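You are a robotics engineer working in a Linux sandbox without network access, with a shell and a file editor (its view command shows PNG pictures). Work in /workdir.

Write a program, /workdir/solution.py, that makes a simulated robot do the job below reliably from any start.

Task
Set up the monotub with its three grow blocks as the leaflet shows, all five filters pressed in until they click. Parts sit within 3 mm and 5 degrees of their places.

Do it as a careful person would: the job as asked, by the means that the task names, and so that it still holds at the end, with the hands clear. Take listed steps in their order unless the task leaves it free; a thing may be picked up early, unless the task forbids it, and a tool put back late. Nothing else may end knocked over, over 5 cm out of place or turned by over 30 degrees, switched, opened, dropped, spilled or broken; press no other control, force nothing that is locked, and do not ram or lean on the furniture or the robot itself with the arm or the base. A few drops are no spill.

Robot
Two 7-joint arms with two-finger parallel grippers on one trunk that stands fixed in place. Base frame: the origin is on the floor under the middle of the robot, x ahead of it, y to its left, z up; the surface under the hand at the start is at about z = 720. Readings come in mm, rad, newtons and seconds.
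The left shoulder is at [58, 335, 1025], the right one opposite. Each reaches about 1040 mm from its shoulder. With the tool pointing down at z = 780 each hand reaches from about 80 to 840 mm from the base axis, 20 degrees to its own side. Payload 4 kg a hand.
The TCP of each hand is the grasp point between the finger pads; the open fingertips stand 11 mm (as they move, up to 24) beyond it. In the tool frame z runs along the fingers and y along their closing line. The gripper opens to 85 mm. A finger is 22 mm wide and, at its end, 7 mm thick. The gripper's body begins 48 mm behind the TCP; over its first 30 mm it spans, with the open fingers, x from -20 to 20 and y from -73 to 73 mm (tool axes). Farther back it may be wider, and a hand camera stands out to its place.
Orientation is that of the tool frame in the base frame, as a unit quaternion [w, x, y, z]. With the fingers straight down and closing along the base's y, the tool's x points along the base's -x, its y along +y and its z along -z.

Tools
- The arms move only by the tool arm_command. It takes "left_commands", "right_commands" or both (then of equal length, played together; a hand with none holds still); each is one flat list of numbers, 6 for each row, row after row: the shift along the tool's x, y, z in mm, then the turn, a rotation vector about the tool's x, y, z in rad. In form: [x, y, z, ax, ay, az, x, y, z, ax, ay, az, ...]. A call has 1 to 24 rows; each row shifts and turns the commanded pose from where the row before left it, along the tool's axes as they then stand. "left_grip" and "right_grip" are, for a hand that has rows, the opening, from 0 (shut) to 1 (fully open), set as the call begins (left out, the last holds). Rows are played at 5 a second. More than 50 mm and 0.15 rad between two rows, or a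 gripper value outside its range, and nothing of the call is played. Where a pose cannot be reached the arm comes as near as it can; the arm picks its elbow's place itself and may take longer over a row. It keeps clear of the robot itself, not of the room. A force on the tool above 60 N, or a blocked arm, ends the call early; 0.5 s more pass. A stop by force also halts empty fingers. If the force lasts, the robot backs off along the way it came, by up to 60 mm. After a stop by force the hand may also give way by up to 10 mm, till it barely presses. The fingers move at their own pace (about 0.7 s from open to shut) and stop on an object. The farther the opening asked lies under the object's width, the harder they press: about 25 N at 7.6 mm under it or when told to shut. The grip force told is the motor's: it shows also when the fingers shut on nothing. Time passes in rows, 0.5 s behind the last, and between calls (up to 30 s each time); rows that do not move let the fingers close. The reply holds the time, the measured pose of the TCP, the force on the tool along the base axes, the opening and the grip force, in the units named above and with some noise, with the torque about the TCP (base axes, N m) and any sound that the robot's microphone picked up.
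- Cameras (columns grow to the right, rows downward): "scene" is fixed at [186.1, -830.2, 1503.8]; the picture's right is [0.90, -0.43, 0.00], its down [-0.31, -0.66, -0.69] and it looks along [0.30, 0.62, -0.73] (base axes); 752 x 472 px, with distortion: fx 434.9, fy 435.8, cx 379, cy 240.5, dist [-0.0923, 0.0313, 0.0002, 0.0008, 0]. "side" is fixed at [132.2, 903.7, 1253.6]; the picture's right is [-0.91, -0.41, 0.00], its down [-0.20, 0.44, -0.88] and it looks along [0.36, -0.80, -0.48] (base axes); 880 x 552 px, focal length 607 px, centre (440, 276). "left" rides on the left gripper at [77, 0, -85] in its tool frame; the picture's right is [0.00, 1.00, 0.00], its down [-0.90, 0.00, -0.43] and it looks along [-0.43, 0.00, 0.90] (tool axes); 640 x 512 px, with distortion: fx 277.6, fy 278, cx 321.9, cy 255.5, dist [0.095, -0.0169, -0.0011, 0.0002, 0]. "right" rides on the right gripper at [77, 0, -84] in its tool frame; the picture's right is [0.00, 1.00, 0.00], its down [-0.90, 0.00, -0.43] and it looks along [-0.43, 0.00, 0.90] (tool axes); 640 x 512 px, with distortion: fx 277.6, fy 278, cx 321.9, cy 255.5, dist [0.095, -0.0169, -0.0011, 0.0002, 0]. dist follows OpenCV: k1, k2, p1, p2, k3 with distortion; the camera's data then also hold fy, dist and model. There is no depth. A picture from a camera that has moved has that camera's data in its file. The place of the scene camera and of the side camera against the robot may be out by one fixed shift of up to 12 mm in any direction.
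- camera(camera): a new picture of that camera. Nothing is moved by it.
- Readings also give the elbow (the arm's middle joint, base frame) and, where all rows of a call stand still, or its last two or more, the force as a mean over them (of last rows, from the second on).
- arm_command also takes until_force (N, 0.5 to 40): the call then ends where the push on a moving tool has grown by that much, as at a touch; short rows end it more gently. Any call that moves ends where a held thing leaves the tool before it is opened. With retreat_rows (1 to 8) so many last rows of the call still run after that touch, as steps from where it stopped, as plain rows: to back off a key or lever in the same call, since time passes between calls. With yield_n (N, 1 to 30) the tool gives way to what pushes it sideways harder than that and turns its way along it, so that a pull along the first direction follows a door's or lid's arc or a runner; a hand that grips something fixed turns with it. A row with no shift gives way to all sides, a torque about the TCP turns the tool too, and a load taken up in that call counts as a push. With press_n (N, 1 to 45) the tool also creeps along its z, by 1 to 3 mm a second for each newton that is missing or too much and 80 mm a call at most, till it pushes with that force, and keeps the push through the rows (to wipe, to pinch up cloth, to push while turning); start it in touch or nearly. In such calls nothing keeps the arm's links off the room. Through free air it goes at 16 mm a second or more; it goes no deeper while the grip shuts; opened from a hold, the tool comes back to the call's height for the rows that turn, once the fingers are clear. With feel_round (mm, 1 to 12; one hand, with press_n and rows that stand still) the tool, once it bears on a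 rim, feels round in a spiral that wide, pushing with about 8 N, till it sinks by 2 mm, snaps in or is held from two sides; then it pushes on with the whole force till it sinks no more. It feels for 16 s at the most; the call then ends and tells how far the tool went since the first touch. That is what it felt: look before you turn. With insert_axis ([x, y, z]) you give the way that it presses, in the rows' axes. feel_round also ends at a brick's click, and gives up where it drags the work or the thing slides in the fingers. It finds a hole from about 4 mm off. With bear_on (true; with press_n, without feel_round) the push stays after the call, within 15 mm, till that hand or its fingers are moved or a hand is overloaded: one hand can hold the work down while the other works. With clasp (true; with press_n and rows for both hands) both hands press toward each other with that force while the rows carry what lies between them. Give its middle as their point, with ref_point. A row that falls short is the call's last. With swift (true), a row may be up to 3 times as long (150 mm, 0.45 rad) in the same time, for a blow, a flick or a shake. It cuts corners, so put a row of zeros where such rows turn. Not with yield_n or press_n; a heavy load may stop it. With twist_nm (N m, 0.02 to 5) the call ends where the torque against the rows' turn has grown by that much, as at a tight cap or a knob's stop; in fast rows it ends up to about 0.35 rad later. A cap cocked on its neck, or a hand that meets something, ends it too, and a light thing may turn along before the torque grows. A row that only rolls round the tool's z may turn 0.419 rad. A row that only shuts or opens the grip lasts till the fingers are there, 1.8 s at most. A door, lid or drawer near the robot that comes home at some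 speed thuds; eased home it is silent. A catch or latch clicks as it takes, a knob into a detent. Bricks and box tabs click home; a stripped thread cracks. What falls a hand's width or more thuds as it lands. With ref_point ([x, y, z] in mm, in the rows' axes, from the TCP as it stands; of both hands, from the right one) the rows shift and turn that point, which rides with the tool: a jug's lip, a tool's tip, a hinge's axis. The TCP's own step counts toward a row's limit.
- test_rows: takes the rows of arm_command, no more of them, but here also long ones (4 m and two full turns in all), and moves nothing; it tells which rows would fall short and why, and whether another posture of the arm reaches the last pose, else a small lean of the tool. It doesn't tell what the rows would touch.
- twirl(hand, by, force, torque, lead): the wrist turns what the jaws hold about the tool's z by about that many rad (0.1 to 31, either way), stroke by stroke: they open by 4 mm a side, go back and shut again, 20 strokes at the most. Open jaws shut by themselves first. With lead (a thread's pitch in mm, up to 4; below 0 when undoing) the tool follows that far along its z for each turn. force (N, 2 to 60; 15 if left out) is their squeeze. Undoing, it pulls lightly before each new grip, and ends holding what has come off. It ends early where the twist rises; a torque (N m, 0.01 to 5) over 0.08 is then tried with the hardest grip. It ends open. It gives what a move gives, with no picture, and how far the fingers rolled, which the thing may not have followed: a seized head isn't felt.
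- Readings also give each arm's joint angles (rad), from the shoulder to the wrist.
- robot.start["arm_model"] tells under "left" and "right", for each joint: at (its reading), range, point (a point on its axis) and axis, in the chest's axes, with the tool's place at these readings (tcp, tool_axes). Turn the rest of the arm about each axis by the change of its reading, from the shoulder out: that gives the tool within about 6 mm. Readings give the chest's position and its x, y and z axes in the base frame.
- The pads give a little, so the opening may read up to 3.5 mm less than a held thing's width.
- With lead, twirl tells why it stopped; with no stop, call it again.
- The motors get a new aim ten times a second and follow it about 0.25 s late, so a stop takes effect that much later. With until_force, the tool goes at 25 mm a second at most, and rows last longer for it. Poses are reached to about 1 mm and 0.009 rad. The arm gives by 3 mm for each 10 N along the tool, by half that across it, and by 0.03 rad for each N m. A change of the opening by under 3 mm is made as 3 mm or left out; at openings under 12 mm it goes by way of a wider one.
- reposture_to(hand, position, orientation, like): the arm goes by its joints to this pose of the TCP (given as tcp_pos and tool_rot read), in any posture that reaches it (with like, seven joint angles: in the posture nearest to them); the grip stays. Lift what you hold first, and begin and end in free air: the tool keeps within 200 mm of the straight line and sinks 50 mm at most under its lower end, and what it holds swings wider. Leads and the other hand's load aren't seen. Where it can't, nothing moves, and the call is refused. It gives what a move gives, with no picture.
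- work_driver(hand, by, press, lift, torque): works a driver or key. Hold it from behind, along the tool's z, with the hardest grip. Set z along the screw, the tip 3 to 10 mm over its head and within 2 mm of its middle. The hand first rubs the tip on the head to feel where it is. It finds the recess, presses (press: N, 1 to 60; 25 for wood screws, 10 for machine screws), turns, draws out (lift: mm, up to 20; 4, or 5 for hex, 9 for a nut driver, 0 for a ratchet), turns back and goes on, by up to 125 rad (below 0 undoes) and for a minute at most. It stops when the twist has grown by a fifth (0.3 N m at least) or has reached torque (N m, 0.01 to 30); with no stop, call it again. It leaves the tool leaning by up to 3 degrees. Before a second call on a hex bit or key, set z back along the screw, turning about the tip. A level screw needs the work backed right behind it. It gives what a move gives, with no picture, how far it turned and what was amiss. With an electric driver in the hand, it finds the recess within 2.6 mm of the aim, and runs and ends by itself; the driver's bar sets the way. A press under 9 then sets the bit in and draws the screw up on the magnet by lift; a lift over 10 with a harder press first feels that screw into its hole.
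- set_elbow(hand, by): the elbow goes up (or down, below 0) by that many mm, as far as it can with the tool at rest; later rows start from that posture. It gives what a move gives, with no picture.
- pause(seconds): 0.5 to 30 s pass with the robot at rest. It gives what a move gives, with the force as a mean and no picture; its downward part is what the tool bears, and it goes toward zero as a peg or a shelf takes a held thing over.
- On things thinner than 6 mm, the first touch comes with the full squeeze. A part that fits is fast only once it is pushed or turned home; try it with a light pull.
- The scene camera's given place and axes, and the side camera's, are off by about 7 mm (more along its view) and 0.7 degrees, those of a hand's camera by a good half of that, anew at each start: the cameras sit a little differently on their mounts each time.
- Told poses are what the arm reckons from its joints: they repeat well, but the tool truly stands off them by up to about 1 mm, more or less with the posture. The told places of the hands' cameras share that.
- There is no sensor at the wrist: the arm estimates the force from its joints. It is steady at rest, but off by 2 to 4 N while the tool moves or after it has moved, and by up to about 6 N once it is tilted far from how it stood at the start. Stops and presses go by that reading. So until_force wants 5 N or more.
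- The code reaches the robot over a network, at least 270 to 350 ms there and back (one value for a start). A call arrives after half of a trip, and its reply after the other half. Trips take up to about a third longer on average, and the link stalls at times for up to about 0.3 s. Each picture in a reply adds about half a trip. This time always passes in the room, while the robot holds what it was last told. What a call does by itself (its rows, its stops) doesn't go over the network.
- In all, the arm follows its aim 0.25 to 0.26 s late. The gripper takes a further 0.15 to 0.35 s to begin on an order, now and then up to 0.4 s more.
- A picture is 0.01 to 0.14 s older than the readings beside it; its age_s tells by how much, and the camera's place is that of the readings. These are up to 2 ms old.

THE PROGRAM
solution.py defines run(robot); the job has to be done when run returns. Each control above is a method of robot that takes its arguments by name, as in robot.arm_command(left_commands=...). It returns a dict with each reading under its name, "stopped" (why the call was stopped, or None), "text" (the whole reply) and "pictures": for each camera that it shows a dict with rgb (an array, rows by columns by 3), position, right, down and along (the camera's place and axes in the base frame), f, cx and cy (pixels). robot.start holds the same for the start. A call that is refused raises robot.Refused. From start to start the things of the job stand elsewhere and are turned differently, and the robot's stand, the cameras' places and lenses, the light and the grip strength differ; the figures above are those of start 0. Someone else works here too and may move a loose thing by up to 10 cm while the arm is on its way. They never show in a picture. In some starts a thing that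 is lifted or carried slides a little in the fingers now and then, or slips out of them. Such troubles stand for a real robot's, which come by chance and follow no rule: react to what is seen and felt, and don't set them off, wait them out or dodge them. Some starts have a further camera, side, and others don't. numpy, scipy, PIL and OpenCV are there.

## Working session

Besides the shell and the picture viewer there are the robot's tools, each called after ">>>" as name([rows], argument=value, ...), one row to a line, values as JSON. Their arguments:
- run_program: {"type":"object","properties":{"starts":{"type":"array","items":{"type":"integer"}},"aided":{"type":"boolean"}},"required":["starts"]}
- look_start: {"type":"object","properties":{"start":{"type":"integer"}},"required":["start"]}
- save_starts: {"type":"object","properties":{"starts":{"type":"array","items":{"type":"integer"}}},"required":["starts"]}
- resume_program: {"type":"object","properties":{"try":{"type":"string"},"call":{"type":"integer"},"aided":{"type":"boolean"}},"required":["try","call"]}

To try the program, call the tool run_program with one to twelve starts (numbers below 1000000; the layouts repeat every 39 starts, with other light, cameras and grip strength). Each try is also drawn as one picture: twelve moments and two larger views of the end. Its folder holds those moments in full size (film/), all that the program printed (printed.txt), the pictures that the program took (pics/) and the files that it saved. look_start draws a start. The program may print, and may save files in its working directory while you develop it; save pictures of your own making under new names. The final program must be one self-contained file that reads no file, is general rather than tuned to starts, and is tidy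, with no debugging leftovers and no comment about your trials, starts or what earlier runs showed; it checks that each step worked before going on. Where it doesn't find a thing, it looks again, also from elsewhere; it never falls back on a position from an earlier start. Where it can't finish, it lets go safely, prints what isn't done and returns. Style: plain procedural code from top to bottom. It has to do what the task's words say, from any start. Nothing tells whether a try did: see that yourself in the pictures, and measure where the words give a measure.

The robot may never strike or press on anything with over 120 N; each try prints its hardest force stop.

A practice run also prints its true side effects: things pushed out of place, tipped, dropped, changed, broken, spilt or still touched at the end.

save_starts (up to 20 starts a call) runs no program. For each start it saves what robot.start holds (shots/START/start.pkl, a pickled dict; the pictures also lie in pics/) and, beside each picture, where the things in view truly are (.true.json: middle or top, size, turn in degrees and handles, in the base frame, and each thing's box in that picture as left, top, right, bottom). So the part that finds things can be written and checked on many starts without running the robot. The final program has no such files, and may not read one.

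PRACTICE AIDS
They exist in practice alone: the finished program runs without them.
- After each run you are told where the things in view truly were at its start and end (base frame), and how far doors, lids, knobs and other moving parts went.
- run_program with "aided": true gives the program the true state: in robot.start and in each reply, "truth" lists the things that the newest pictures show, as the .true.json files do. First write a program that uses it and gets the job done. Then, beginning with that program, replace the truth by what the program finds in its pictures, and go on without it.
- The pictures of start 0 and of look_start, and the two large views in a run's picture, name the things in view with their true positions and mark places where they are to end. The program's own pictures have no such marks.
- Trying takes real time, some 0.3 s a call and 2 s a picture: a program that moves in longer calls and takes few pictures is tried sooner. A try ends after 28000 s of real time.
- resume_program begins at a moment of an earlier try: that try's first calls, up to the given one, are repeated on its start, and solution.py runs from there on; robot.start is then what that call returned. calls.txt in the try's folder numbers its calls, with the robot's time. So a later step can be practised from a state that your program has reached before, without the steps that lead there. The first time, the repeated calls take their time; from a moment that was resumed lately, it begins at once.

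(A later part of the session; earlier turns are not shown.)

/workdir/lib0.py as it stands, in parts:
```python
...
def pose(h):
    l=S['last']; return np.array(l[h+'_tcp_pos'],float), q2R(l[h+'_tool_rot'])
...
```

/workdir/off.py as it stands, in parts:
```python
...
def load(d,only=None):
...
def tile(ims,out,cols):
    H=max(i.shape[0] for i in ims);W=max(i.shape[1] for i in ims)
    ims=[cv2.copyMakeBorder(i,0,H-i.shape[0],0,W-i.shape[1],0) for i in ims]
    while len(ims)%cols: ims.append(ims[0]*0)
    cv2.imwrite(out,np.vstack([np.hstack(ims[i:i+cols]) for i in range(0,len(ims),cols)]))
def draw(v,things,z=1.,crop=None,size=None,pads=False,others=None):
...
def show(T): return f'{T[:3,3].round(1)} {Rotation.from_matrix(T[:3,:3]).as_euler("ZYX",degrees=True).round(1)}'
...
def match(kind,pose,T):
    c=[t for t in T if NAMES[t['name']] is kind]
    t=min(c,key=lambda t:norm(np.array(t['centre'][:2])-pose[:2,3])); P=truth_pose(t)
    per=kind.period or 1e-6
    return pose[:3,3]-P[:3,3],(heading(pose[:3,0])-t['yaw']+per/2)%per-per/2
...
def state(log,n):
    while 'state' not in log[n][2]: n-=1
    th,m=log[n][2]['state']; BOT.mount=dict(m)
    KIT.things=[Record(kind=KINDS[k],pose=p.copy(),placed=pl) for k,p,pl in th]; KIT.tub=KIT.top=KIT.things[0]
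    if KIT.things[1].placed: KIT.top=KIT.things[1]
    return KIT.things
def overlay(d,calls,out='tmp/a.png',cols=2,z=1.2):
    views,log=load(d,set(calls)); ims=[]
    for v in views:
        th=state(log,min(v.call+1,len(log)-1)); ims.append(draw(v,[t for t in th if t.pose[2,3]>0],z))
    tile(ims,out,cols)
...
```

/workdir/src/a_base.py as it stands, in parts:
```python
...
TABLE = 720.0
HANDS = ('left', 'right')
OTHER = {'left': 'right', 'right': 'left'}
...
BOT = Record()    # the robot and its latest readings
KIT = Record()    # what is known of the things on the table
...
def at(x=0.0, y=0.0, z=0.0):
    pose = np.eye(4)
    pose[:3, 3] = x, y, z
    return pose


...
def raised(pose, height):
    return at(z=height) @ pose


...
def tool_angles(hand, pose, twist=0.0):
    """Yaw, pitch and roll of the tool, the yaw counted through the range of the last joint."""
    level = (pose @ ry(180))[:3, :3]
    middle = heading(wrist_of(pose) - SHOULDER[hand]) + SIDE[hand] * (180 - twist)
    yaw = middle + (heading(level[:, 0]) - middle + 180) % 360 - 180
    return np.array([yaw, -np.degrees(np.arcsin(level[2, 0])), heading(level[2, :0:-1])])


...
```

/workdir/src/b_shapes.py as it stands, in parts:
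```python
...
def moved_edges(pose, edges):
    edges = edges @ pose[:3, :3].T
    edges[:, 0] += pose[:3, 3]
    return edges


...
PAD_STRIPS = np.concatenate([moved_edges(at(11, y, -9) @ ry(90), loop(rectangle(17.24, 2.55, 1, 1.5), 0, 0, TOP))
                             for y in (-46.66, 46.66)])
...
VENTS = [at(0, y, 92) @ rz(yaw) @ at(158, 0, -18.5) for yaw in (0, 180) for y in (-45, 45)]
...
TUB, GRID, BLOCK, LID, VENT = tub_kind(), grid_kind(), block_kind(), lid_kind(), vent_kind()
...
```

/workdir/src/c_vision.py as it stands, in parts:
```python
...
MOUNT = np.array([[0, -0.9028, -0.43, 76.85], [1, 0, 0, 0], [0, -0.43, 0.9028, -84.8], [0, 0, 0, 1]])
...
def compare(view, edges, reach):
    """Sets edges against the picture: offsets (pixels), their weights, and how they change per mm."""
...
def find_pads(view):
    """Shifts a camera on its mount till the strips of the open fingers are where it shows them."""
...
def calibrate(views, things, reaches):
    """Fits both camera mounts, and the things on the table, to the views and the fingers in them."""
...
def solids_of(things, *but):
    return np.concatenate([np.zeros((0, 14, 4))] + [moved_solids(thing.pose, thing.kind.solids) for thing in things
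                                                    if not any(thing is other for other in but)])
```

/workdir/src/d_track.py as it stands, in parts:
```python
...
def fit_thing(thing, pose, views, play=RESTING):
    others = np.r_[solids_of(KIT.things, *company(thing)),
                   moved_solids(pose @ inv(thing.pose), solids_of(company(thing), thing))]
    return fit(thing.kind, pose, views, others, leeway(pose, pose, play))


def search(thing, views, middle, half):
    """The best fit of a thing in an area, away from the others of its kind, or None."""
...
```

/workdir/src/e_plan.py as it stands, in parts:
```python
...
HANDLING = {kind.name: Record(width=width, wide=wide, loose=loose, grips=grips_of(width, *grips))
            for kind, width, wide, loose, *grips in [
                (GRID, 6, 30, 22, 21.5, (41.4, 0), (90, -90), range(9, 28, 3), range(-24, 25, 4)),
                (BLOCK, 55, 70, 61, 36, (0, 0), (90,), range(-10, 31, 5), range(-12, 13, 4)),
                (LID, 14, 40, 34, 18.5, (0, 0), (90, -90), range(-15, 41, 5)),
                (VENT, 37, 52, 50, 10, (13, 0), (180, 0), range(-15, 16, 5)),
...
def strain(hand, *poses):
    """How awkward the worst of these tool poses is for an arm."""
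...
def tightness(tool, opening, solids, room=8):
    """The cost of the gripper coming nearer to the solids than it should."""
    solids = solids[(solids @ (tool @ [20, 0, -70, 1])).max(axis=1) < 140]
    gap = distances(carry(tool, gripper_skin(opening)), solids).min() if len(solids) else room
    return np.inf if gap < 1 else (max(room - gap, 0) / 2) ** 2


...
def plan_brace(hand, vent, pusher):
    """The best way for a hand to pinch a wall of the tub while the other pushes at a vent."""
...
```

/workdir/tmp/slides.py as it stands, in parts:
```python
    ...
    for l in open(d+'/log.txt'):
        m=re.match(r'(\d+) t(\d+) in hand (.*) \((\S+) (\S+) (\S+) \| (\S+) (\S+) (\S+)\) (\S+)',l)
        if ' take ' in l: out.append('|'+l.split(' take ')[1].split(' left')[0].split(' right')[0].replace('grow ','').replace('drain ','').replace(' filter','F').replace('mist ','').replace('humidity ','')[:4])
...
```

```bash
cd /workdir && cut -c1-220 runs/015_start4/log.txt | grep -v -E "survey|search|locate (vent|mist|hum|fan|lid)" | sed -n '/take vent/,$p' | head -64
```

```text
110 t236 take vent filter left [76. -0.  0.] 0.5
115 t251 width 37.2
117 t253 in hand vent filter (-0.0 0.2 -1.9 | 0.5 0.2 0.2) 0.86 53
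119 t256 in hand vent filter (-0.1 0.0 0.1 | 0.4 -0.1 0.1) 0.83 53
119 t256 locate tub (-0.7 0.1 0.0 | 0.0 -0.0 -0.2) 0.27 202
121 t259 locate tub (-2.9 -0.6 0.0 | 0.0 -0.0 -0.1) 0.75 237
123 t262 in hand vent filter (0.2 0.0 -0.2 | 0.2 -0.3 0.1) 0.82 53
123 t262 locate tub (0.6 0.9 0.0 | 0.0 -0.0 -0.1) 0.56 204
123 t262 put vent filter [83.  0.  1.] 0.6
125 t265 locate tub (-0.8 1.6 0.0 | 0.0 0.0 0.4) 0.66 240
128 t271 in hand vent filter (-0.1 0.0 0.1 | 0.1 0.3 -0.1) 0.8 53
128 t271 locate tub (0.6 0.1 0.0 | 0.0 -0.0 -0.4) 0.54 203
132 t283 short left (527.8 -44.8 825.2 | 178.9 0.7 -97.1) (525.5 -50.7 824.3 | 178.8 0.1 -97.3)
132 t283 entered (7.4 -1.6 0.8 | -0.1 -0.6 0.3) [0.1, 7.6, 2.2]
133 t287 short left (532.8 -2.5 882.7 | 179.1 -0.6 -97.9) (535.0 1.9 883.7 | 179.3 0.0 -97.3)
134 t287 in hand vent filter (0.1 -0.0 -0.0 | -0.0 -0.3 0.1) 0.81 53
134 t287 locate tub (0.2 -1.2 0.0 | -0.0 -0.0 0.3) 0.49 204
138 t298 short left (527.1 -44.7 825.2 | 178.8 0.2 -96.8) (525.9 -50.3 824.2 | 178.8 -0.2 -97.0)
138 t298 entered (6.8 -0.5 0.9 | 0.0 -0.3 0.1) [-0.9, 7.7, 2.1]
139 t302 short left (533.9 -2.6 882.4 | 179.1 -0.5 -97.5) (535.0 1.9 883.7 | 179.3 0.0 -97.3)
140 t302 in hand vent filter (-0.0 -0.0 0.0 | -0.1 0.2 -0.1) 0.8 53
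140 t302 locate tub (0.1 -0.4 -0.0 | 0.0 -0.0 -0.0) 0.34 204
140 t302 SETBACK the filter or its vent cannot be seen
145 t312 in hand vent filter (0.2 0.0 -0.2 | -0.1 -0.6 -0.1) 0.83 53
145 t312 put vent filter [60.  1.  1.] 10.4
155 t326 lowered (-0.1 -0.8 1.5 | 0.0 -0.1 -0.2) [-2.8, 0.1, 2.7]
168 t349 locate tub (-1.0 0.7 0.0 | 0.0 0.0 -0.0) 0.84 884
168 t349 take vent filter left [60. -0.  0.] 0.5
174 t366 width 36.9
176 t369 in hand vent filter (-0.3 -0.0 -0.5 | -0.0 0.2 -0.2) 0.84 53
178 t372 in hand vent filter (-0.0 0.0 0.0 | 0.1 -0.2 -0.1) 0.84 53
178 t372 locate tub (0.0 -0.5 0.0 | 0.0 -0.0 -0.1) 0.59 206
178 t372 put vent filter [82.  0.  0.] 0.6
180 t375 locate tub (-0.9 1.0 0.0 | 0.0 0.0 0.4) 0.72 242
183 t381 in hand vent filter (-0.0 0.0 0.0 | 0.1 0.0 -0.0) 0.82 53
183 t381 locate tub (0.8 -0.2 0.0 | 0.0 -0.0 -0.4) 0.58 206
187 t392 entered (1.4 -0.5 0.9 | -0.2 0.0 0.1) [-1.5, 3.6, 2.8]
197 t404 pressed 10 snap [[-2.1, 18.6, 6.8], [-0.3, -18.7, 2.3]]
204 t412 eased 1 [[1.5, 2.7, 2.4], [1.4, -2.7, 0.4]]
211 t426 locate tub (0.0 -0.1 0.0 | -0.0 -0.0 -0.0) 0.72 167
211 t426 SITS vent filter (-0.5 -0.9 2.1 | 0.0 0.8 -0.1) 0.8 42
211 t426 take vent filter right [-265.    0.    0.] 1.7
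217 t443 width 36.9
219 t445 in hand vent filter (0.1 -0.1 0.8 | -0.2 -0.1 0.1) 0.74 80
221 t448 in hand vent filter (0.0 -0.0 -0.0 | -0.0 0.0 0.1) 0.74 80
221 t448 locate tub (-0.7 -0.3 0.0 | 0.0 0.0 0.1) 0.89 269
221 t448 put vent filter [-277.    0.   -0.] 1.7
223 t454 locate tub (1.6 -0.2 0.0 | 0.0 -0.0 -0.3) 0.64 222
226 t460 in hand vent filter (0.0 0.0 -0.0 | 0.1 -0.0 -0.1) 0.74 80
226 t460 locate tub (-1.5 0.1 0.0 | 0.0 0.0 0.3) 0.92 270
230 t471 entered (1.4 -0.1 0.0 | -0.1 -0.1 0.2) [1.2, -2.2, 1.8]
239 t482 pressed 9 snap [[-0.4, -16.8, 0.7], [-3.1, 17.0, 3.8]]
244 t488 eased 2 [[0.9, -3.4, 2.7], [0.2, 4.6, 3.2]]
249 t501 short left (382.9 501.6 1018.0 | 179.5 0.3 -0.3) (380.0 500.0 1020.0 | 180.0 0.0 -0.0)
251 t502 locate tub (0.1 0.2 -0.0 | -0.0 -0.0 0.1) 0.79 87
251 t502 SITS vent filter (0.7 -0.1 0.2 | -0.3 -0.1 -0.1) 0.95 70
251 t502 take vent filter left [258. -10.  -0.] 2.8
257 t519 width 36.9
259 t521 in hand vent filter (0.3 -0.1 -1.9 | -0.0 0.3 0.3) 0.78 73
261 t524 in hand vent filter (-0.1 0.0 0.1 | 0.0 0.1 0.0) 0.78 73
261 t524 locate tub (1.2 -0.1 0.0 | -0.0 -0.0 -0.2) 0.83 286
261 t524 put vent filter [263. -10.  -0.] 1.6
263 t528 locate tub (-1.2 -0.1 0.0 | -0.0 -0.0 0.2) 0.67 207
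266 t534 in hand vent filter (0.0 -0.0 0.0 | 0.0 -0.0 -0.1) 0.78 73
```

```bash
cd /workdir && export OPENBLAS_NUM_THREADS=1 && for s in 2 3 4 5 6 7 8 9 10 11 12 13; do grep " survey " runs/015_start$s/log.txt | sed 's/.*\] \[//' | sed "s/^/$s /"; done; python3 -c "
from off import *
views,log=load('runs/015_start4',{112,128,183,266})
ims=[]
for v in views:
    th=state(log,v.call+1); ims.append(draw(v,[t for t in th if t.pose[2,3]>0],1.15,pads=v.call==112))
tile(ims,'tmp/a.png',2)"
```

```text
2 '(2.5 -2.3 -2.8 | -0.2 0.3 0.5)', '(-0.5 -1.9 2.4 | -0.2 0.3 0.1)']
3 '(-4.2 -2.4 -2.3 | 0.4 0.1 0.1)', '(-0.2 -0.4 12.2 | -0.6 0.1 -0.4)']
4 '(1.3 2.3 1.5 | 0.2 -0.1 -0.2)', '(-2.4 1.2 2.5 | 0.1 0.1 -0.2)']
5 '(2.9 -0.2 -10.0 | -0.5 -0.0 -0.4)', '(2.7 4.9 1.5 | -0.1 -0.1 0.1)']
6 '(1.3 1.8 2.5 | -0.1 -0.2 0.2)', '(0.6 0.9 0.8 | -0.3 -0.1 -0.1)']
7 '(0.9 2.5 10.6 | 0.1 0.3 -0.2)', '(-0.4 4.3 4.0 | -0.1 -0.1 0.2)']
8 '(0.9 1.1 2.8 | -0.6 -0.4 -0.4)', '(-0.1 -2.7 1.2 | -0.3 0.8 -0.3)']
9 '(3.2 0.4 1.0 | -0.7 0.0 -0.2)', '(-0.0 -7.7 2.1 | -0.1 0.0 0.4)']
10 '(3.6 -2.9 -1.7 | -0.2 -0.4 -0.4)', '(-2.3 1.1 4.6 | 0.1 -0.1 -0.3)']
11 '(-1.0 -1.5 2.3 | 0.4 0.3 -0.2)', '(-2.4 -0.2 1.2 | 0.2 0.3 -0.0)']
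12 '(2.1 -3.3 -3.1 | 0.1 -0.3 -0.3)', '(-2.8 -3.5 -9.0 | 0.1 0.0 0.3)']
13 '(0.5 -3.1 4.4 | -0.4 -0.1 -0.5)', '(-1.9 1.7 3.0 | 0.4 -0.0 -0.2)']
```

View /workdir/tmp/a.png

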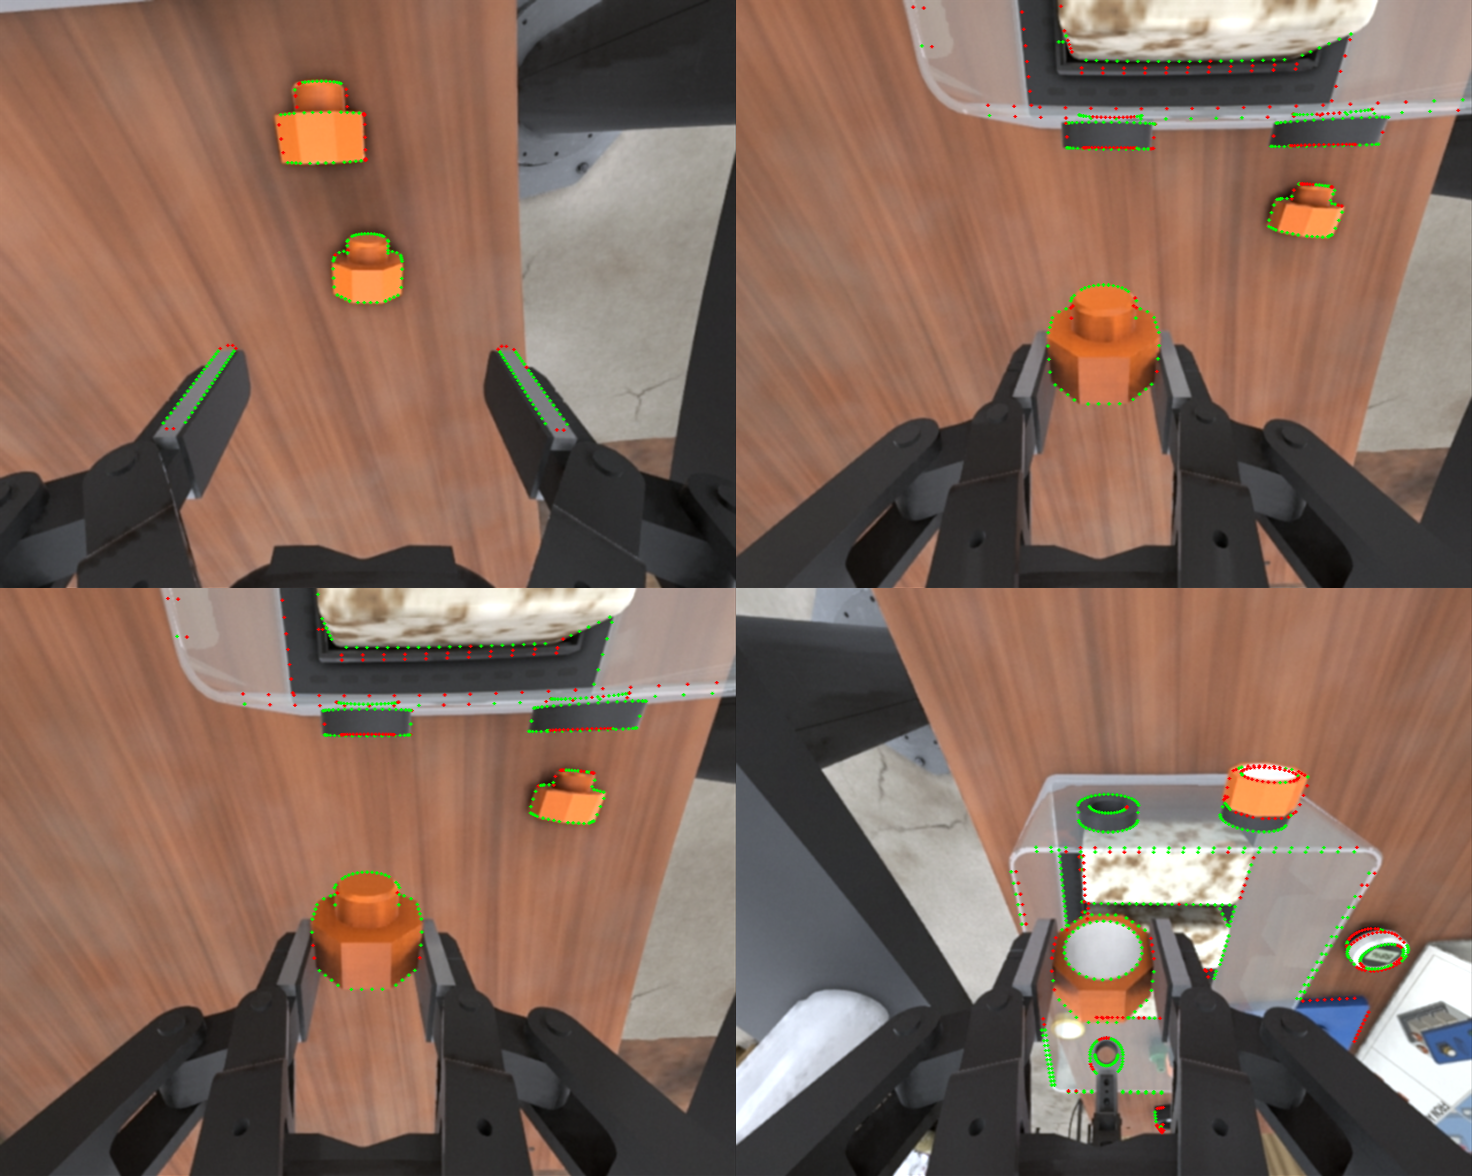

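```bash
cd /workdir && export OPENBLAS_NUM_THREADS=1 && cat > tmp/cal1.py <<'E'
import sys; sys.path.insert(0,'/workdir')
from off import *
import off
off.note=lambda *a:None
def vec(h):
    T=inv(MOUNT)@BOT.mount[h]; return np.r_[(BOT.mount[h]-MOUNT)[:3,3],np.degrees(Rotation.from_matrix(T[:3,:3]).as_rotvec())]
for d in sorted(sum([glob.glob(a) for a in sys.argv[1:]],[])):
    views,log=load(d,set(range(12)))
    for v in views[2:4]: find_pads(v)
    a={h:vec(h) for h in HANDS}
    calibrate(views,[],(3,2,2,1.5)); b={h:vec(h) for h in HANDS}
    th=state(log,13); c={h:vec(h) for h in HANDS}
    for h in HANDS:
        vs=[v for v in views if v.hand==h]
        res=[]
        for v in vs:
            E=moved_edges(v.tool,PAD_STRIPS); o,w,s=compare(v,E,4); ends=np.abs(PAD_STRIPS[:,1,1])>0.9
            sz=(s@v.tool[:3,2])[ends]; res.append(o[ends]/sz)
        zs=[float(l.split('(')[1].split()[2]) for l in open(d+'/log.txt') if 0]
        print(d[9:],h[0],'grid',a[h][:3],'pads',b[h],'all',c[h],'ends',np.median(res,axis=0).round(1))
E
python3 tmp/cal1.py 'runs/015_start[3-7]'
```

```text
start3 l grid [ 4.5 -4.5  1.5] pads [ 3.06 -4.3   2.45  0.38  0.13  0.02] all [ 3.11 -4.15 -1.05  0.39  0.12  0.14] ends [-0.3 -0.3 -0.4 -0.4 -0.4 -0.4 -0.4 -0.4]
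start3 r grid [-4.5  0.  12. ] pads [-4.62  0.33 13.37 -0.8   0.07  0.12] all [-4.89 -0.2  11.17 -0.56  0.1  -0.37] ends [ 0.1  0.  -0.1 -0.2 -0.1 -0.1 -0.4 -0.4]
start4 l grid [-1.5  1.5  4.5] pads [-2.4   1.29  6.09 -0.03 -0.02 -0.1 ] all [-2.67  1.34  0.35  0.2  -0.09 -0.19] ends [ 0.  -0.1 -1.5 -0.9  0.3  0.2 -2.2 -1.4]
start4 r grid [-1.5 -1.5  4.5] pads [-2.23 -2.59  5.02  0.08  0.21 -0.33] all [-2.19 -2.35  1.75  0.07  0.14 -0.21] ends [-0.1 -0.1 -0.5 -0.5 -0.1 -0.1 -0.3 -0.3]
start5 l grid [ 4.5  3.  -7.5] pads [ 4.48  3.53 -7.15 -0.54 -0.13  0.07] all [ 4.46  2.87 -8.96 -0.49 -0.04 -0.43] ends [-1.1 -1.  -1.5 -1.5 -1.  -1.  -1.1 -1.1]
start5 r grid [-4.5  3.   1.5] pads [-4.88  2.21  2.57 -0.26 -0.   -0.23] all [-5.05  2.68 -0.76 -0.13 -0.06  0.15] ends [-0.1 -0.2 -0.3 -0.3 -0.2 -0.2 -0.6 -0.6]
start6 l grid [-3.  0.  3.] pads [-2.97  1.33  1.68  0.04 -0.26  0.24] all [-2.73  1.31  1.47 -0.13 -0.24  0.24] ends [-0.2 -0.2 -0.5 -0.6 -0.3 -0.3 -0.6 -0.6]
start6 r grid [-1.5  0.   1.5] pads [-1.18  0.89  2.01 -0.36 -0.15  0.17] all [-1.16  0.57  0.29 -0.35 -0.1  -0.06] ends [-0.5 -0.5 -0.5 -0.6 -0.4 -0.4 -0.5 -0.5]
start7 l grid [-6.   1.5 10.5] pads [-6.86  1.06 11.16  0.15  0.28 -0.05] all [-6.81  0.85  8.48  0.11  0.29 -0.22] ends [ 0.3  0.4 -0.2 -0.3  0.6  0.6  0.3  0.1]
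start7 r grid [-6.  -1.5  3. ] pads [-5.76 -0.4   2.26  0.   -0.08  0.21] all [-5.57 -0.45  1.75 -0.14 -0.07  0.17] ends [-0.6 -0.6 -1.  -1.  -0.5 -0.5 -0.9 -1. ]
```

```bash
cd /workdir && export OPENBLAS_NUM_THREADS=1 && cat > tmp/cal2.py <<'E'
import sys,re; sys.path.insert(0,'/workdir')
from off import *
for d in sorted(sum([glob.glob(a) for a in sys.argv[1:]],[])):
    lines=open(d+'/log.txt').read().split('\n')
    calls={int(l.split()[0]):l.split()[3] for l in lines if re.match(r'\d+ t\d+ locate (tub|lid)',l)}
    hand={h:[] for h in HANDS}; h=None; first=False
    for l in lines:
        m=re.search(r' take (.*) (left|right) ',l)
        if m: h=m.group(2); first=True
        m=re.match(r'(\d+) t(\d+) in hand (.*) \((\S+) (\S+) (\S+) ',l)
        if m and first: hand[h].append(m.group(3)[:2]+m.group(6)); first=False
    views,log=load(d,set(calls)); out={h:[] for h in HANDS}
    for v in views:
        th=state(log,v.call+1); t=th[0] if calls[v.call]=='tub' else th[1]
        if v.tool[2,3]>1000: continue
        a=fit_thing(t,t.pose,[v]); b=fit_thing(t,t.pose,[v],[10,10,3,.005,.005,10])
        out[v.hand].append('%s%.1f(%d>%d)'%(calls[v.call][0].replace('t',''),b.pose[2,3]-t.pose[2,3],a.share*100,b.share*100))
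    for h in HANDS: print(d[9:],h[0],'hand',' '.join(hand[h][:9]),'\n      ',' '.join(out[h][:16]))
E
python3 tmp/cal2.py 'runs/015_start[3-6]' 'runs/015_start[89]'
```

```text
start3 l hand dr-0.6 gr-0.2 gr0.2 gr0.1 ve0.3 ve0.5 
       -0.0(78>78) 0.1(88>88) 0.4(88>87) -0.1(89>89) 0.2(85>84) 0.2(77>78) -0.0(80>80) -0.2(81>82) -0.2(81>81) -0.1(82>81) 1.0(62>64) 0.6(69>64) 0.5(70>68) 1.2(58>55) 0.2(67>67) 0.3(69>68)
start3 r hand ve-0.2 ve0.4 li-0.5 mi0.8 hu0.2 fa0.6 fa0.5 
       0.1(83>83) 0.2(82>82) -0.0(78>78) 1.3(75>76) 1.3(75>76) -0.1(50>49) 0.7(82>79) 0.5(82>81) 1.4(74>84) l0.4(97>97) l-0.0(90>90) l0.1(89>89) l-0.3(77>84) l0.2(89>89) l-0.2(83>83) l0.6(84>87)Traceback (most recent call last):
  File "/workdir/tmp/cal2.py", line 14, in <module>
    th=state(log,v.call+1); t=th[0] if calls[v.call]=='tub' else th[1]
  File "/workdir/off.py", line 54, in state
    while 'state' not in log[n][2]: n-=1
                         ~~~^^^
IndexError: list index out of range
```

```bash
cd /workdir && export OPENBLAS_NUM_THREADS=1 && sed -i 's/state(log,v.call+1); t=/state(log,min(v.call+1,len(log)-1)); t=/' tmp/cal2.py && python3 tmp/cal2.py 'runs/015_start[4-6]' 'runs/015_start[89]'
```

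```text
start4 l hand dr-1.8 gr-1.8 gr-1.2 ve-1.9 ve-0.5 ve-1.9 ve-1.3 ve-2.1 ve-1.6 
       1.0(62>84) 1.8(77>74) 1.0(81>90) 1.6(59>76) 1.5(52>80) 1.3(26>29) 1.8(56>63) 2.4(54>61) 1.4(47>56) 1.2(34>37) 1.7(58>64) 1.4(61>62) 0.4(69>71) 0.4(61>61) 0.3(83>81) 0.3(84>83)
start4 r hand gr1.1 ve0.8 
       0.1(93>94) 0.1(85>83) -0.3(86>87) 0.5(62>69) 0.4(73>72) 0.0(89>89) 0.1(91>92) -0.0(78>78) 0.5(71>73) 0.5(71>71) -0.0(77>77) 0.1(65>68) 0.3(71>72) -0.6(58>60)
start5 l hand dr-0.3 gr9.2 gr-0.4 gr0.3 gr0.9 gr-0.6 ve0.0 ve-0.2 
       0.6(79>82) 0.2(88>88) 1.0(85>89) 0.1(87>87) 0.8(84>84) 0.2(79>80) 0.9(70>81) -0.2(80>80) -0.4(73>73) 0.7(53>55) 0.5(65>65) 0.2(64>64) 1.6(70>73) 1.0(69>75) 1.2(56>66) -1.3(73>73)
start5 r hand ve0.3 ve-0.4 li-0.2 mi-0.1 hu0.2 fa-0.0 fa1.2 
       1.6(83>82) -0.2(87>86) -0.1(86>86) 0.2(80>81) -0.4(79>77) -0.5(76>75) -0.2(78>78) -1.3(81>87) -1.0(78>82) l0.1(96>96) l-0.0(84>85) l-0.1(92>92) l-0.4(77>80) l-0.2(88>91) l0.2(84>84) l-0.0(79>79)
start6 l hand dr-0.4 gr-0.2 gr-0.1 gr0.5 ve-0.0 ve-0.4 
       0.5(74>82) 0.1(83>85) -0.2(90>89) -0.5(72>73) 0.0(85>84) 0.0(74>74) 0.4(74>78) -0.3(55>56) -0.2(57>56) 0.2(72>72) -0.2(61>61) 0.6(79>81) 0.7(80>82) 0.6(66>67) -0.4(77>76) 0.7(81>81)
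start6 r hand ve0.1 ve-0.5 li0.3 
       0.2(85>85) 0.3(66>68) -0.1(50>50) 0.7(54>54) 1.0(70>73) 0.0(64>64) -0.0(84>84) -0.0(84>84) -0.3(68>68) l0.4(94>94)
start8 l hand dr0.8 gr0.6 gr1.7 gr1.1 ve0.6 ve-0.0 
       -0.0(91>90) -0.1(87>86) -0.1(88>86) -0.8(75>89) -0.2(91>91) 0.1(87>88) 0.0(86>86) -0.6(81>83) -0.4(83>84) -0.3(63>63) -0.0(84>83) -0.1(85>85) -0.4(86>87) -0.7(57>56) 0.1(77>78) -0.6(76>78)
start8 r hand ve0.2 ve0.9 li0.6 mi0.9 hu0.4 fa0.6 fa1.5 
       -0.6(86>85) -0.2(83>85) -1.2(72>72) -0.3(49>49) -0.2(51>52) 0.3(66>67) -0.9(79>82) -0.7(78>81) 0.5(82>78) l-0.3(97>97) l0.3(89>89) l0.5(86>87) l-0.4(72>71) l-0.5(69>69) l-0.9(65>76) l0.1(88>88)
start9 l hand dr1.2 gr0.2 gr1.0 gr-0.1 ve0.4 ve0.9 
       -0.4(81>83) -0.3(88>89) -0.2(86>86) 1.7(71>68) -1.3(68>83) -0.3(74>76) -0.0(81>80) 0.2(55>55) -0.3(87>85) -0.5(87>86) -0.2(82>81) -1.6(46>58) -0.1(92>93) -0.1(90>91) -0.3(57>57) -0.8(83>81)
start9 r hand ve0.3 ve0.4 li0.3 mi2.3 hu0.1 fa0.6 fa0.5 
       -0.2(90>90) -0.1(89>89) -0.0(89>88) -0.1(81>79) 1.3(59>61) -0.3(83>84) -0.2(84>84) -0.1(79>81) 1.6(69>64) l-0.6(88>89) l0.1(87>86) l0.1(81>81) l-0.3(78>76) l0.0(81>80) l-1.3(52>90) l0.1(89>89)
```

```bash
cd /workdir && cut -c1-220 runs/015_start4/log.txt | grep -v -E "survey|search|locate (vent|mist|hum|fan|lid)" | awk '$1>=266 && $1<300' | grep -v short; grep -h entered runs/015_start*/log.txt | awk '{print $4,$5,$6,$8,$9,$10,$11,$12,$13}' | paste - - | head -40
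```

```text
266 t534 in hand vent filter (0.0 -0.0 0.0 | 0.0 -0.0 -0.1) 0.78 73
266 t534 locate tub (1.3 0.2 0.0 | -0.0 -0.0 -0.2) 0.85 271
270 t545 stopped stopped in row 12 (left hand): the force on the tool changed by as much as was asked; the  {'left': ('(437.6 -27.9 826.2 | -179.7 10.2 82.9)', [-1.7, 2.8, 0.4])}
270 t545 entered (8.4 0.0 0.2 | 0.2 -0.2 0.0) [-1.7, 2.8, 0.4]
272 t551 in hand vent filter (-0.0 0.0 -0.0 | 0.1 0.0 0.0) 0.78 73
272 t551 locate tub (0.0 -0.2 0.0 | -0.0 -0.0 0.0) 0.85 270
276 t562 stopped stopped in row 13 (left hand): the force on the tool changed by as much as was asked; the  {'left': ('(438.1 -27.6 825.8 | -179.9 10.0 83.1)', [-1.7, 1.2, -0.1])}
276 t562 entered (8.9 -0.3 -0.3 | 0.2 -0.4 0.2) [-1.7, 1.2, -0.1]
278 t568 in hand vent filter (-0.0 0.0 -0.0 | 0.0 0.0 -0.0) 0.77 73
278 t568 locate tub (0.2 -0.1 0.0 | -0.0 -0.0 0.0) 0.85 273
282 t580 stopped stopped in row 13 (left hand): the force on the tool changed by as much as was asked; the  {'left': ('(437.8 -29.0 826.9 | -179.8 9.8 83.1)', [-2.0, 1.1, 0.7])}
282 t580 entered (7.3 -0.1 0.8 | 0.3 -0.6 0.3) [-2.0, 1.1, 0.7]
284 t586 SETBACK the vent filter does not click
289 t595 in hand vent filter (0.1 -0.1 -0.1 | -0.4 -0.2 0.1) 0.74 73
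289 t595 put vent filter [240. -10.  -0.] 9.4
294 t603 lowered (-0.2 -0.4 1.6 | -0.2 -0.0 0.0) [-1.8, 0.4, 4.6]
(1.5 -0.4 0.1 -0.1 -0.1 0.0) [-1.0, 1.9, -0.9]	(1.6 -0.0 -0.6 0.1 -0.1 0.2) [1.1, 0.3, 1.7]
(1.7 -0.3 0.2 -0.3 0.3 -0.5) [-1.2, 0.6, 0.0]	(1.5 -0.3 -0.3 0.2 -0.1 -0.0) [0.7, 0.7, -0.3]
(2.1 0.0 0.5 -0.1 -0.1 -0.1) [-2.0, -0.4, -1.2]	(1.4 0.2 -0.3 0.0 -0.0 0.2) [0.3, 3.7, 0.4]
(1.1 -0.1 -0.2 -0.2 0.3 0.1) [-0.3, -0.4, -0.1]	(1.7 -0.5 -0.0 0.0 0.0 -0.1) [-1.7, 2.4, 1.4]
(1.3 -0.3 -0.6 0.1 0.1 -0.2) [-1.3, 1.6, -0.3]	(1.6 -0.3 -0.1 0.1 -0.3 -0.1) [0.7, -3.0, 0.5]
(1.0 0.4 -0.5 0.1 0.2 0.0) [-0.8, -1.9, -0.3]	(1.6 -1.0 0.0 -0.4 -0.0 -0.3) [-0.3, -5.7, -3.9]
(1.2 0.0 0.5 -0.2 -0.0 -0.2) [1.8, 1.2, -1.2]	(1.2 0.1 0.6 0.0 0.2 -0.2) [-0.9, 3.2, -2.3]
(5.9 0.3 1.0 -0.4 -0.5 -0.0) [1.6, -0.6, -1.3]	(0.4 0.3 0.4 -0.1 0.2 -0.1) [2.1, 0.5, 0.0]
(0.7 -0.3 0.2 0.2 -0.2 0.1) [3.6, -1.1, -2.4]	(1.1 -0.0 -0.1 0.0 0.1 -0.2) [-2.8, -0.7, -0.7]
(1.2 -0.2 0.5 0.2 -0.2 -0.0) [-0.1, -0.9, 0.6]	(7.4 -1.6 0.8 -0.1 -0.6 0.3) [0.1, 7.6, 2.2]
(6.8 -0.5 0.9 0.0 -0.3 0.1) [-0.9, 7.7, 2.1]	(1.4 -0.5 0.9 -0.2 0.0 0.1) [-1.5, 3.6, 2.8]
(1.4 -0.1 0.0 -0.1 -0.1 0.2) [1.2, -2.2, 1.8]	(8.4 0.0 0.2 0.2 -0.2 0.0) [-1.7, 2.8, 0.4]
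(8.9 -0.3 -0.3 0.2 -0.4 0.2) [-1.7, 1.2, -0.1]	(7.3 -0.1 0.8 0.3 -0.6 0.3) [-2.0, 1.1, 0.7]
(7.3 0.5 0.1 -0.0 0.0 -0.0) [-2.4, 0.6, 0.2]	(8.6 0.2 0.3 0.0 -0.2 0.2) [-1.2, 2.7, 0.8]
(8.1 0.0 0.1 0.0 -0.0 0.2) [-1.7, 0.9, -0.9]	(7.1 -0.1 0.7 0.0 0.1 -0.1) [-1.5, 1.5, -0.5]
(8.3 -0.9 0.3 -0.1 -0.0 0.0) [-0.9, 1.2, -0.9]	(7.6 -0.5 0.6 -0.1 -0.0 0.2) [-1.5, 0.3, -1.6]
(7.7 -0.7 0.3 0.0 -0.3 0.5) [-3.3, 2.2, 0.5]	(7.1 0.5 0.5 0.3 -0.4 0.1) [-1.3, 0.5, -0.2]
(7.0 0.3 0.7 0.2 -0.3 0.3) [-1.7, 0.1, 0.1]	(8.0 0.3 0.3 -0.0 -0.2 0.2) [-1.1, 1.7, 0.8]
(8.0 -0.7 0.2 0.2 -0.6 0.4) [-2.5, 1.8, -0.9]	(7.9 0.4 0.4 0.1 -0.2 0.1) [-3.1, 3.2, 0.9]
(7.8 0.2 0.6 0.2 -0.3 0.1) [-2.5, 1.3, 0.5]	(7.4 0.2 1.1 0.1 -0.3 0.3) [-2.7, 1.9, 0.2]
(7.4 0.4 0.9 0.2 -0.3 0.1) [-3.5, -0.1, -0.2]	(1.5 0.3 -0.4 0.2 0.0 0.1) [-0.1, 0.9, -1.6]
(1.8 0.2 -0.0 -0.3 0.2 -0.0) [1.3, -1.7, -2.1]	(1.9 -0.2 -0.2 0.1 0.1 0.2) [-2.0, 0.4, 1.6]
(2.1 0.0 0.1 -0.3 -0.1 -0.3) [-3.7, 2.0, 2.4]	(1.7 -0.4 0.0 -0.1 0.2 0.4) [-2.6, 3.5, -2.3]
(1.3 0.2 -0.1 0.2 0.1 0.1) [-1.5, -3.5, -0.4]	(1.6 0.2 -0.3 -0.2 0.1 -0.4) [-0.2, -0.5, 1.9]
(0.4 0.3 0.0 0.2 -0.2 -0.2) [-1.3, 0.4, -1.1]	(1.8 -0.1 -0.7 0.1 -0.3 -0.3) [1.5, 0.5, -1.3]
(7.1 0.3 -0.7 0.0 -0.4 0.3) [0.1, -1.2, -0.5]	(0.4 0.6 -0.5 0.0 -0.2 -0.2) [0.8, 0.9, 0.1]
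(1.5 -0.4 -0.3 0.0 0.2 -0.4) [0.2, 0.1, -2.3]	(1.7 -0.4 -0.5 0.0 0.0 -0.1) [-3.8, -0.3, 0.4]
(0.4 0.3 -0.2 0.0 0.3 -0.3) [0.8, -2.7, -3.5]	(1.5 -0.3 -0.2 -0.0 -0.2 -0.3) [0.0, 2.9, 2.1]
(1.1 -0.0 -0.4 0.1 0.1 0.1) [-0.6, -2.1, 0.2]	(1.2 -0.4 -0.4 0.0 -0.1 0.1) [-1.1, 4.2, 2.0]
```

```bash
cd /workdir && export OPENBLAS_NUM_THREADS=1 && cat > tmp/p13.py <<'E'
import sys,re; sys.path.insert(0,'/workdir')
from off import *
views,log=load('runs/015_start13',set())
th=state(log,len(log)-1); KIT.table=Record(pose=at(z=TABLE),placed=False)
print([(t.kind.name,show(t.pose)) for t in th if t.kind is VENT or t.kind is TUB])
for vent in VENTS:
    P=KIT.tub.pose@vent
    if P[0,3]>600: continue
    print('vent',show(P))
    for hand in HANDS:
        for g in HANDLING[VENT.name].grips:
            tool=P@g.tool; s=strain(hand,tool,raised(tool,40))
            if s<np.inf:
                b=plan_brace(OTHER[hand],vent,tool)
                print(hand,tool_angles(hand,tool).round(),round(s,1),round(tightness(tool,50,solids_of(th),6),1),b and round(b.cost,1))
E
python3 tmp/p13.py; grep -v -E "survey|search" runs/015_start13/log.txt | tail -n +60 | head -20 | cut -c1-150;  python3 -c "
from off import *
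overlay('runs/015_start7',[19,21,26,33],z=1.1)"
```

```text
[('tub', '[588.3   6.9 720. ] [39.3  0.   0. ]'), ('vent filter', '[682.7 142.4 793.8] [39.3 -0.3 -0.1]'), ('vent filter', '[747.7  62.5 798.9] [ 39.   -0.3 -45. ]'), ('vent filter', '[527.  204.3 720. ] [89.7 -0.   0. ]'), ('vent filter', '[473.4 210.4 720. ] [89.7 -0.  -0. ]')]
vent [ 494.4 -127.9  793.5] [-140.7   -0.    -0. ]
left [ 39. -15.   0.] 1.4 0.0 None
left [ 39. -10.   0.] 1.4 0.0 None
left [39. -5.  0.] 1.4 0.0 None
left [39.  0.  0.] 1.4 0.0 None
left [39.  5.  0.] 1.4 4.4 None
left [39. 10.  0.] 1.4 inf None
left [39. 15.  0.] 1.4 inf 29.7
left [219. -15.  -0.] 1.3 inf 29.7
left [219. -10.  -0.] 1.3 inf None
left [219.  -5.  -0.] 1.3 4.4 None
left [219.  -0.  -0.] 1.4 0.0 None
left [219.   5.  -0.] 1.4 0.0 None
left [219.  10.  -0.] 1.4 0.0 None
left [219.  15.  -0.] 1.4 0.0 None
right [-141.  -15.   -0.] 0 inf 1.4
right [-141.  -10.   -0.] 0 inf 1.4
right [-141.   -5.   -0.] 0 4.4 1.4
right [-141.   -0.   -0.] 0 0.0 1.4
right [-141.    5.   -0.] 0 0.0 1.4
right [-141.   10.   -0.] 0 0.0 1.4
right [-141.   15.   -0.] 0 0.0 1.4
vent [437.5 -58.2 793.5] [-140.7   -0.    -0. ]
left [ 39. -15.   0.] 0.7 0.0 18.6
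left [ 39. -10.   0.] 0.7 0.0 20.0
left [39. -5.  0.] 0.7 0.0 21.0
left [39.  0.  0.] 0.7 0.0 21.5
left [39.  5.  0.] 0.7 4.4 21.8
left [39. 10.  0.] 0.7 inf 21.3
left [39. 15.  0.] 0.8 inf 21.0
left [219. -15.  -0.] 0.6 inf 21.0
left [219. -10.  -0.] 0.6 inf 21.3
left [219.  -5.  -0.] 0.7 4.4 21.8
left [219.  -0.  -0.] 0.7 0.0 21.5
left [219.   5.  -0.] 0.7 0.0 21.0
left [219.  10.  -0.] 0.7 0.0 20.0
left [219.  15.  -0.] 0.7 0.0 18.6
right [-141.  -15.   -0.] 0 inf 1.5
right [-141.  -10.   -0.] 0 inf 1.4
right [-141.   -5.   -0.] 0 4.4 1.4
right [-141.   -0.   -0.] 0 0.0 1.4
right [-141.    5.   -0.] 0 0.0 1.4
right [-141.   10.   -0.] 0 0.0 1.4
right [-141.   15.   -0.] 0 0.0 1.4
116 t274 entered (1.2 0.0 0.5 | -0.2 -0.0 -0.2) [1.8, 1.2, -1.2]
129 t290 pressed 13 snap [[14.1, 12.5, -1.1], [-18.8, -15.1, 8.3]]
137 t300 eased 1 [[1.5, 3.0, 1.4], [-0.5, 1.1, -0.1]]
144 t314 locate tub (1.1 0.2 0.0 | -0.0 -0.0 0.2) 0.87 111
144 t314 SITS vent filter (0.6 -13.0 5.4 | -45.0 -0.3 -0.3) 0.93 70
144 t314 take vent filter right [-249.   -0.   -0.] 13.2
147 t325 locate vent filter (-0.2 0.3 -0.0 | -0.0 0.0 -0.1) 0.9 87
150 t332 width 37.2
152 t335 in hand vent filter (-1.1 0.2 -0.3 | 0.6 0.1 -0.2) 0.79 78
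155 t343 in hand vent filter (0.0 0.0 -0.0 | 0.1 -0.1 0.1) 0.77 78
155 t343 put vent filter [-90.   0.   1.] 12.0
158 t348 lowered (0.3 -0.5 0.0 | 0.1 -0.1 -0.4) [0.2, -1.4, 1.8]
160 t352 take vent filter left [270.  -0.   0.] 1.3
161 t357 short right (383.3 -499.8 1021.2 | 179.7 0.2 0.2) (380.0 -500.0 1020.0 | 180.0 0.0 -0.0)
163 t362 locate vent filter (0.2 0.0 0.0 | 0.0 -0.0 -0.3) 0.89 87
166 t369 width 36.8
168 t371 in hand vent filter (0.5 0.2 -0.3 | 0.5 -0.1 0.1) 0.77 77
170 t375 in hand vent filter (-0.0 0.0 0.1 | -0.0 -0.0 0.1) 0.75 77
170 t375 locate tub (-0.1 -0.0 0.0 | 0.0 0.0 -0.2) 0.84 277
170 t375 put vent filter [220.   0.   0.] 0.1
```

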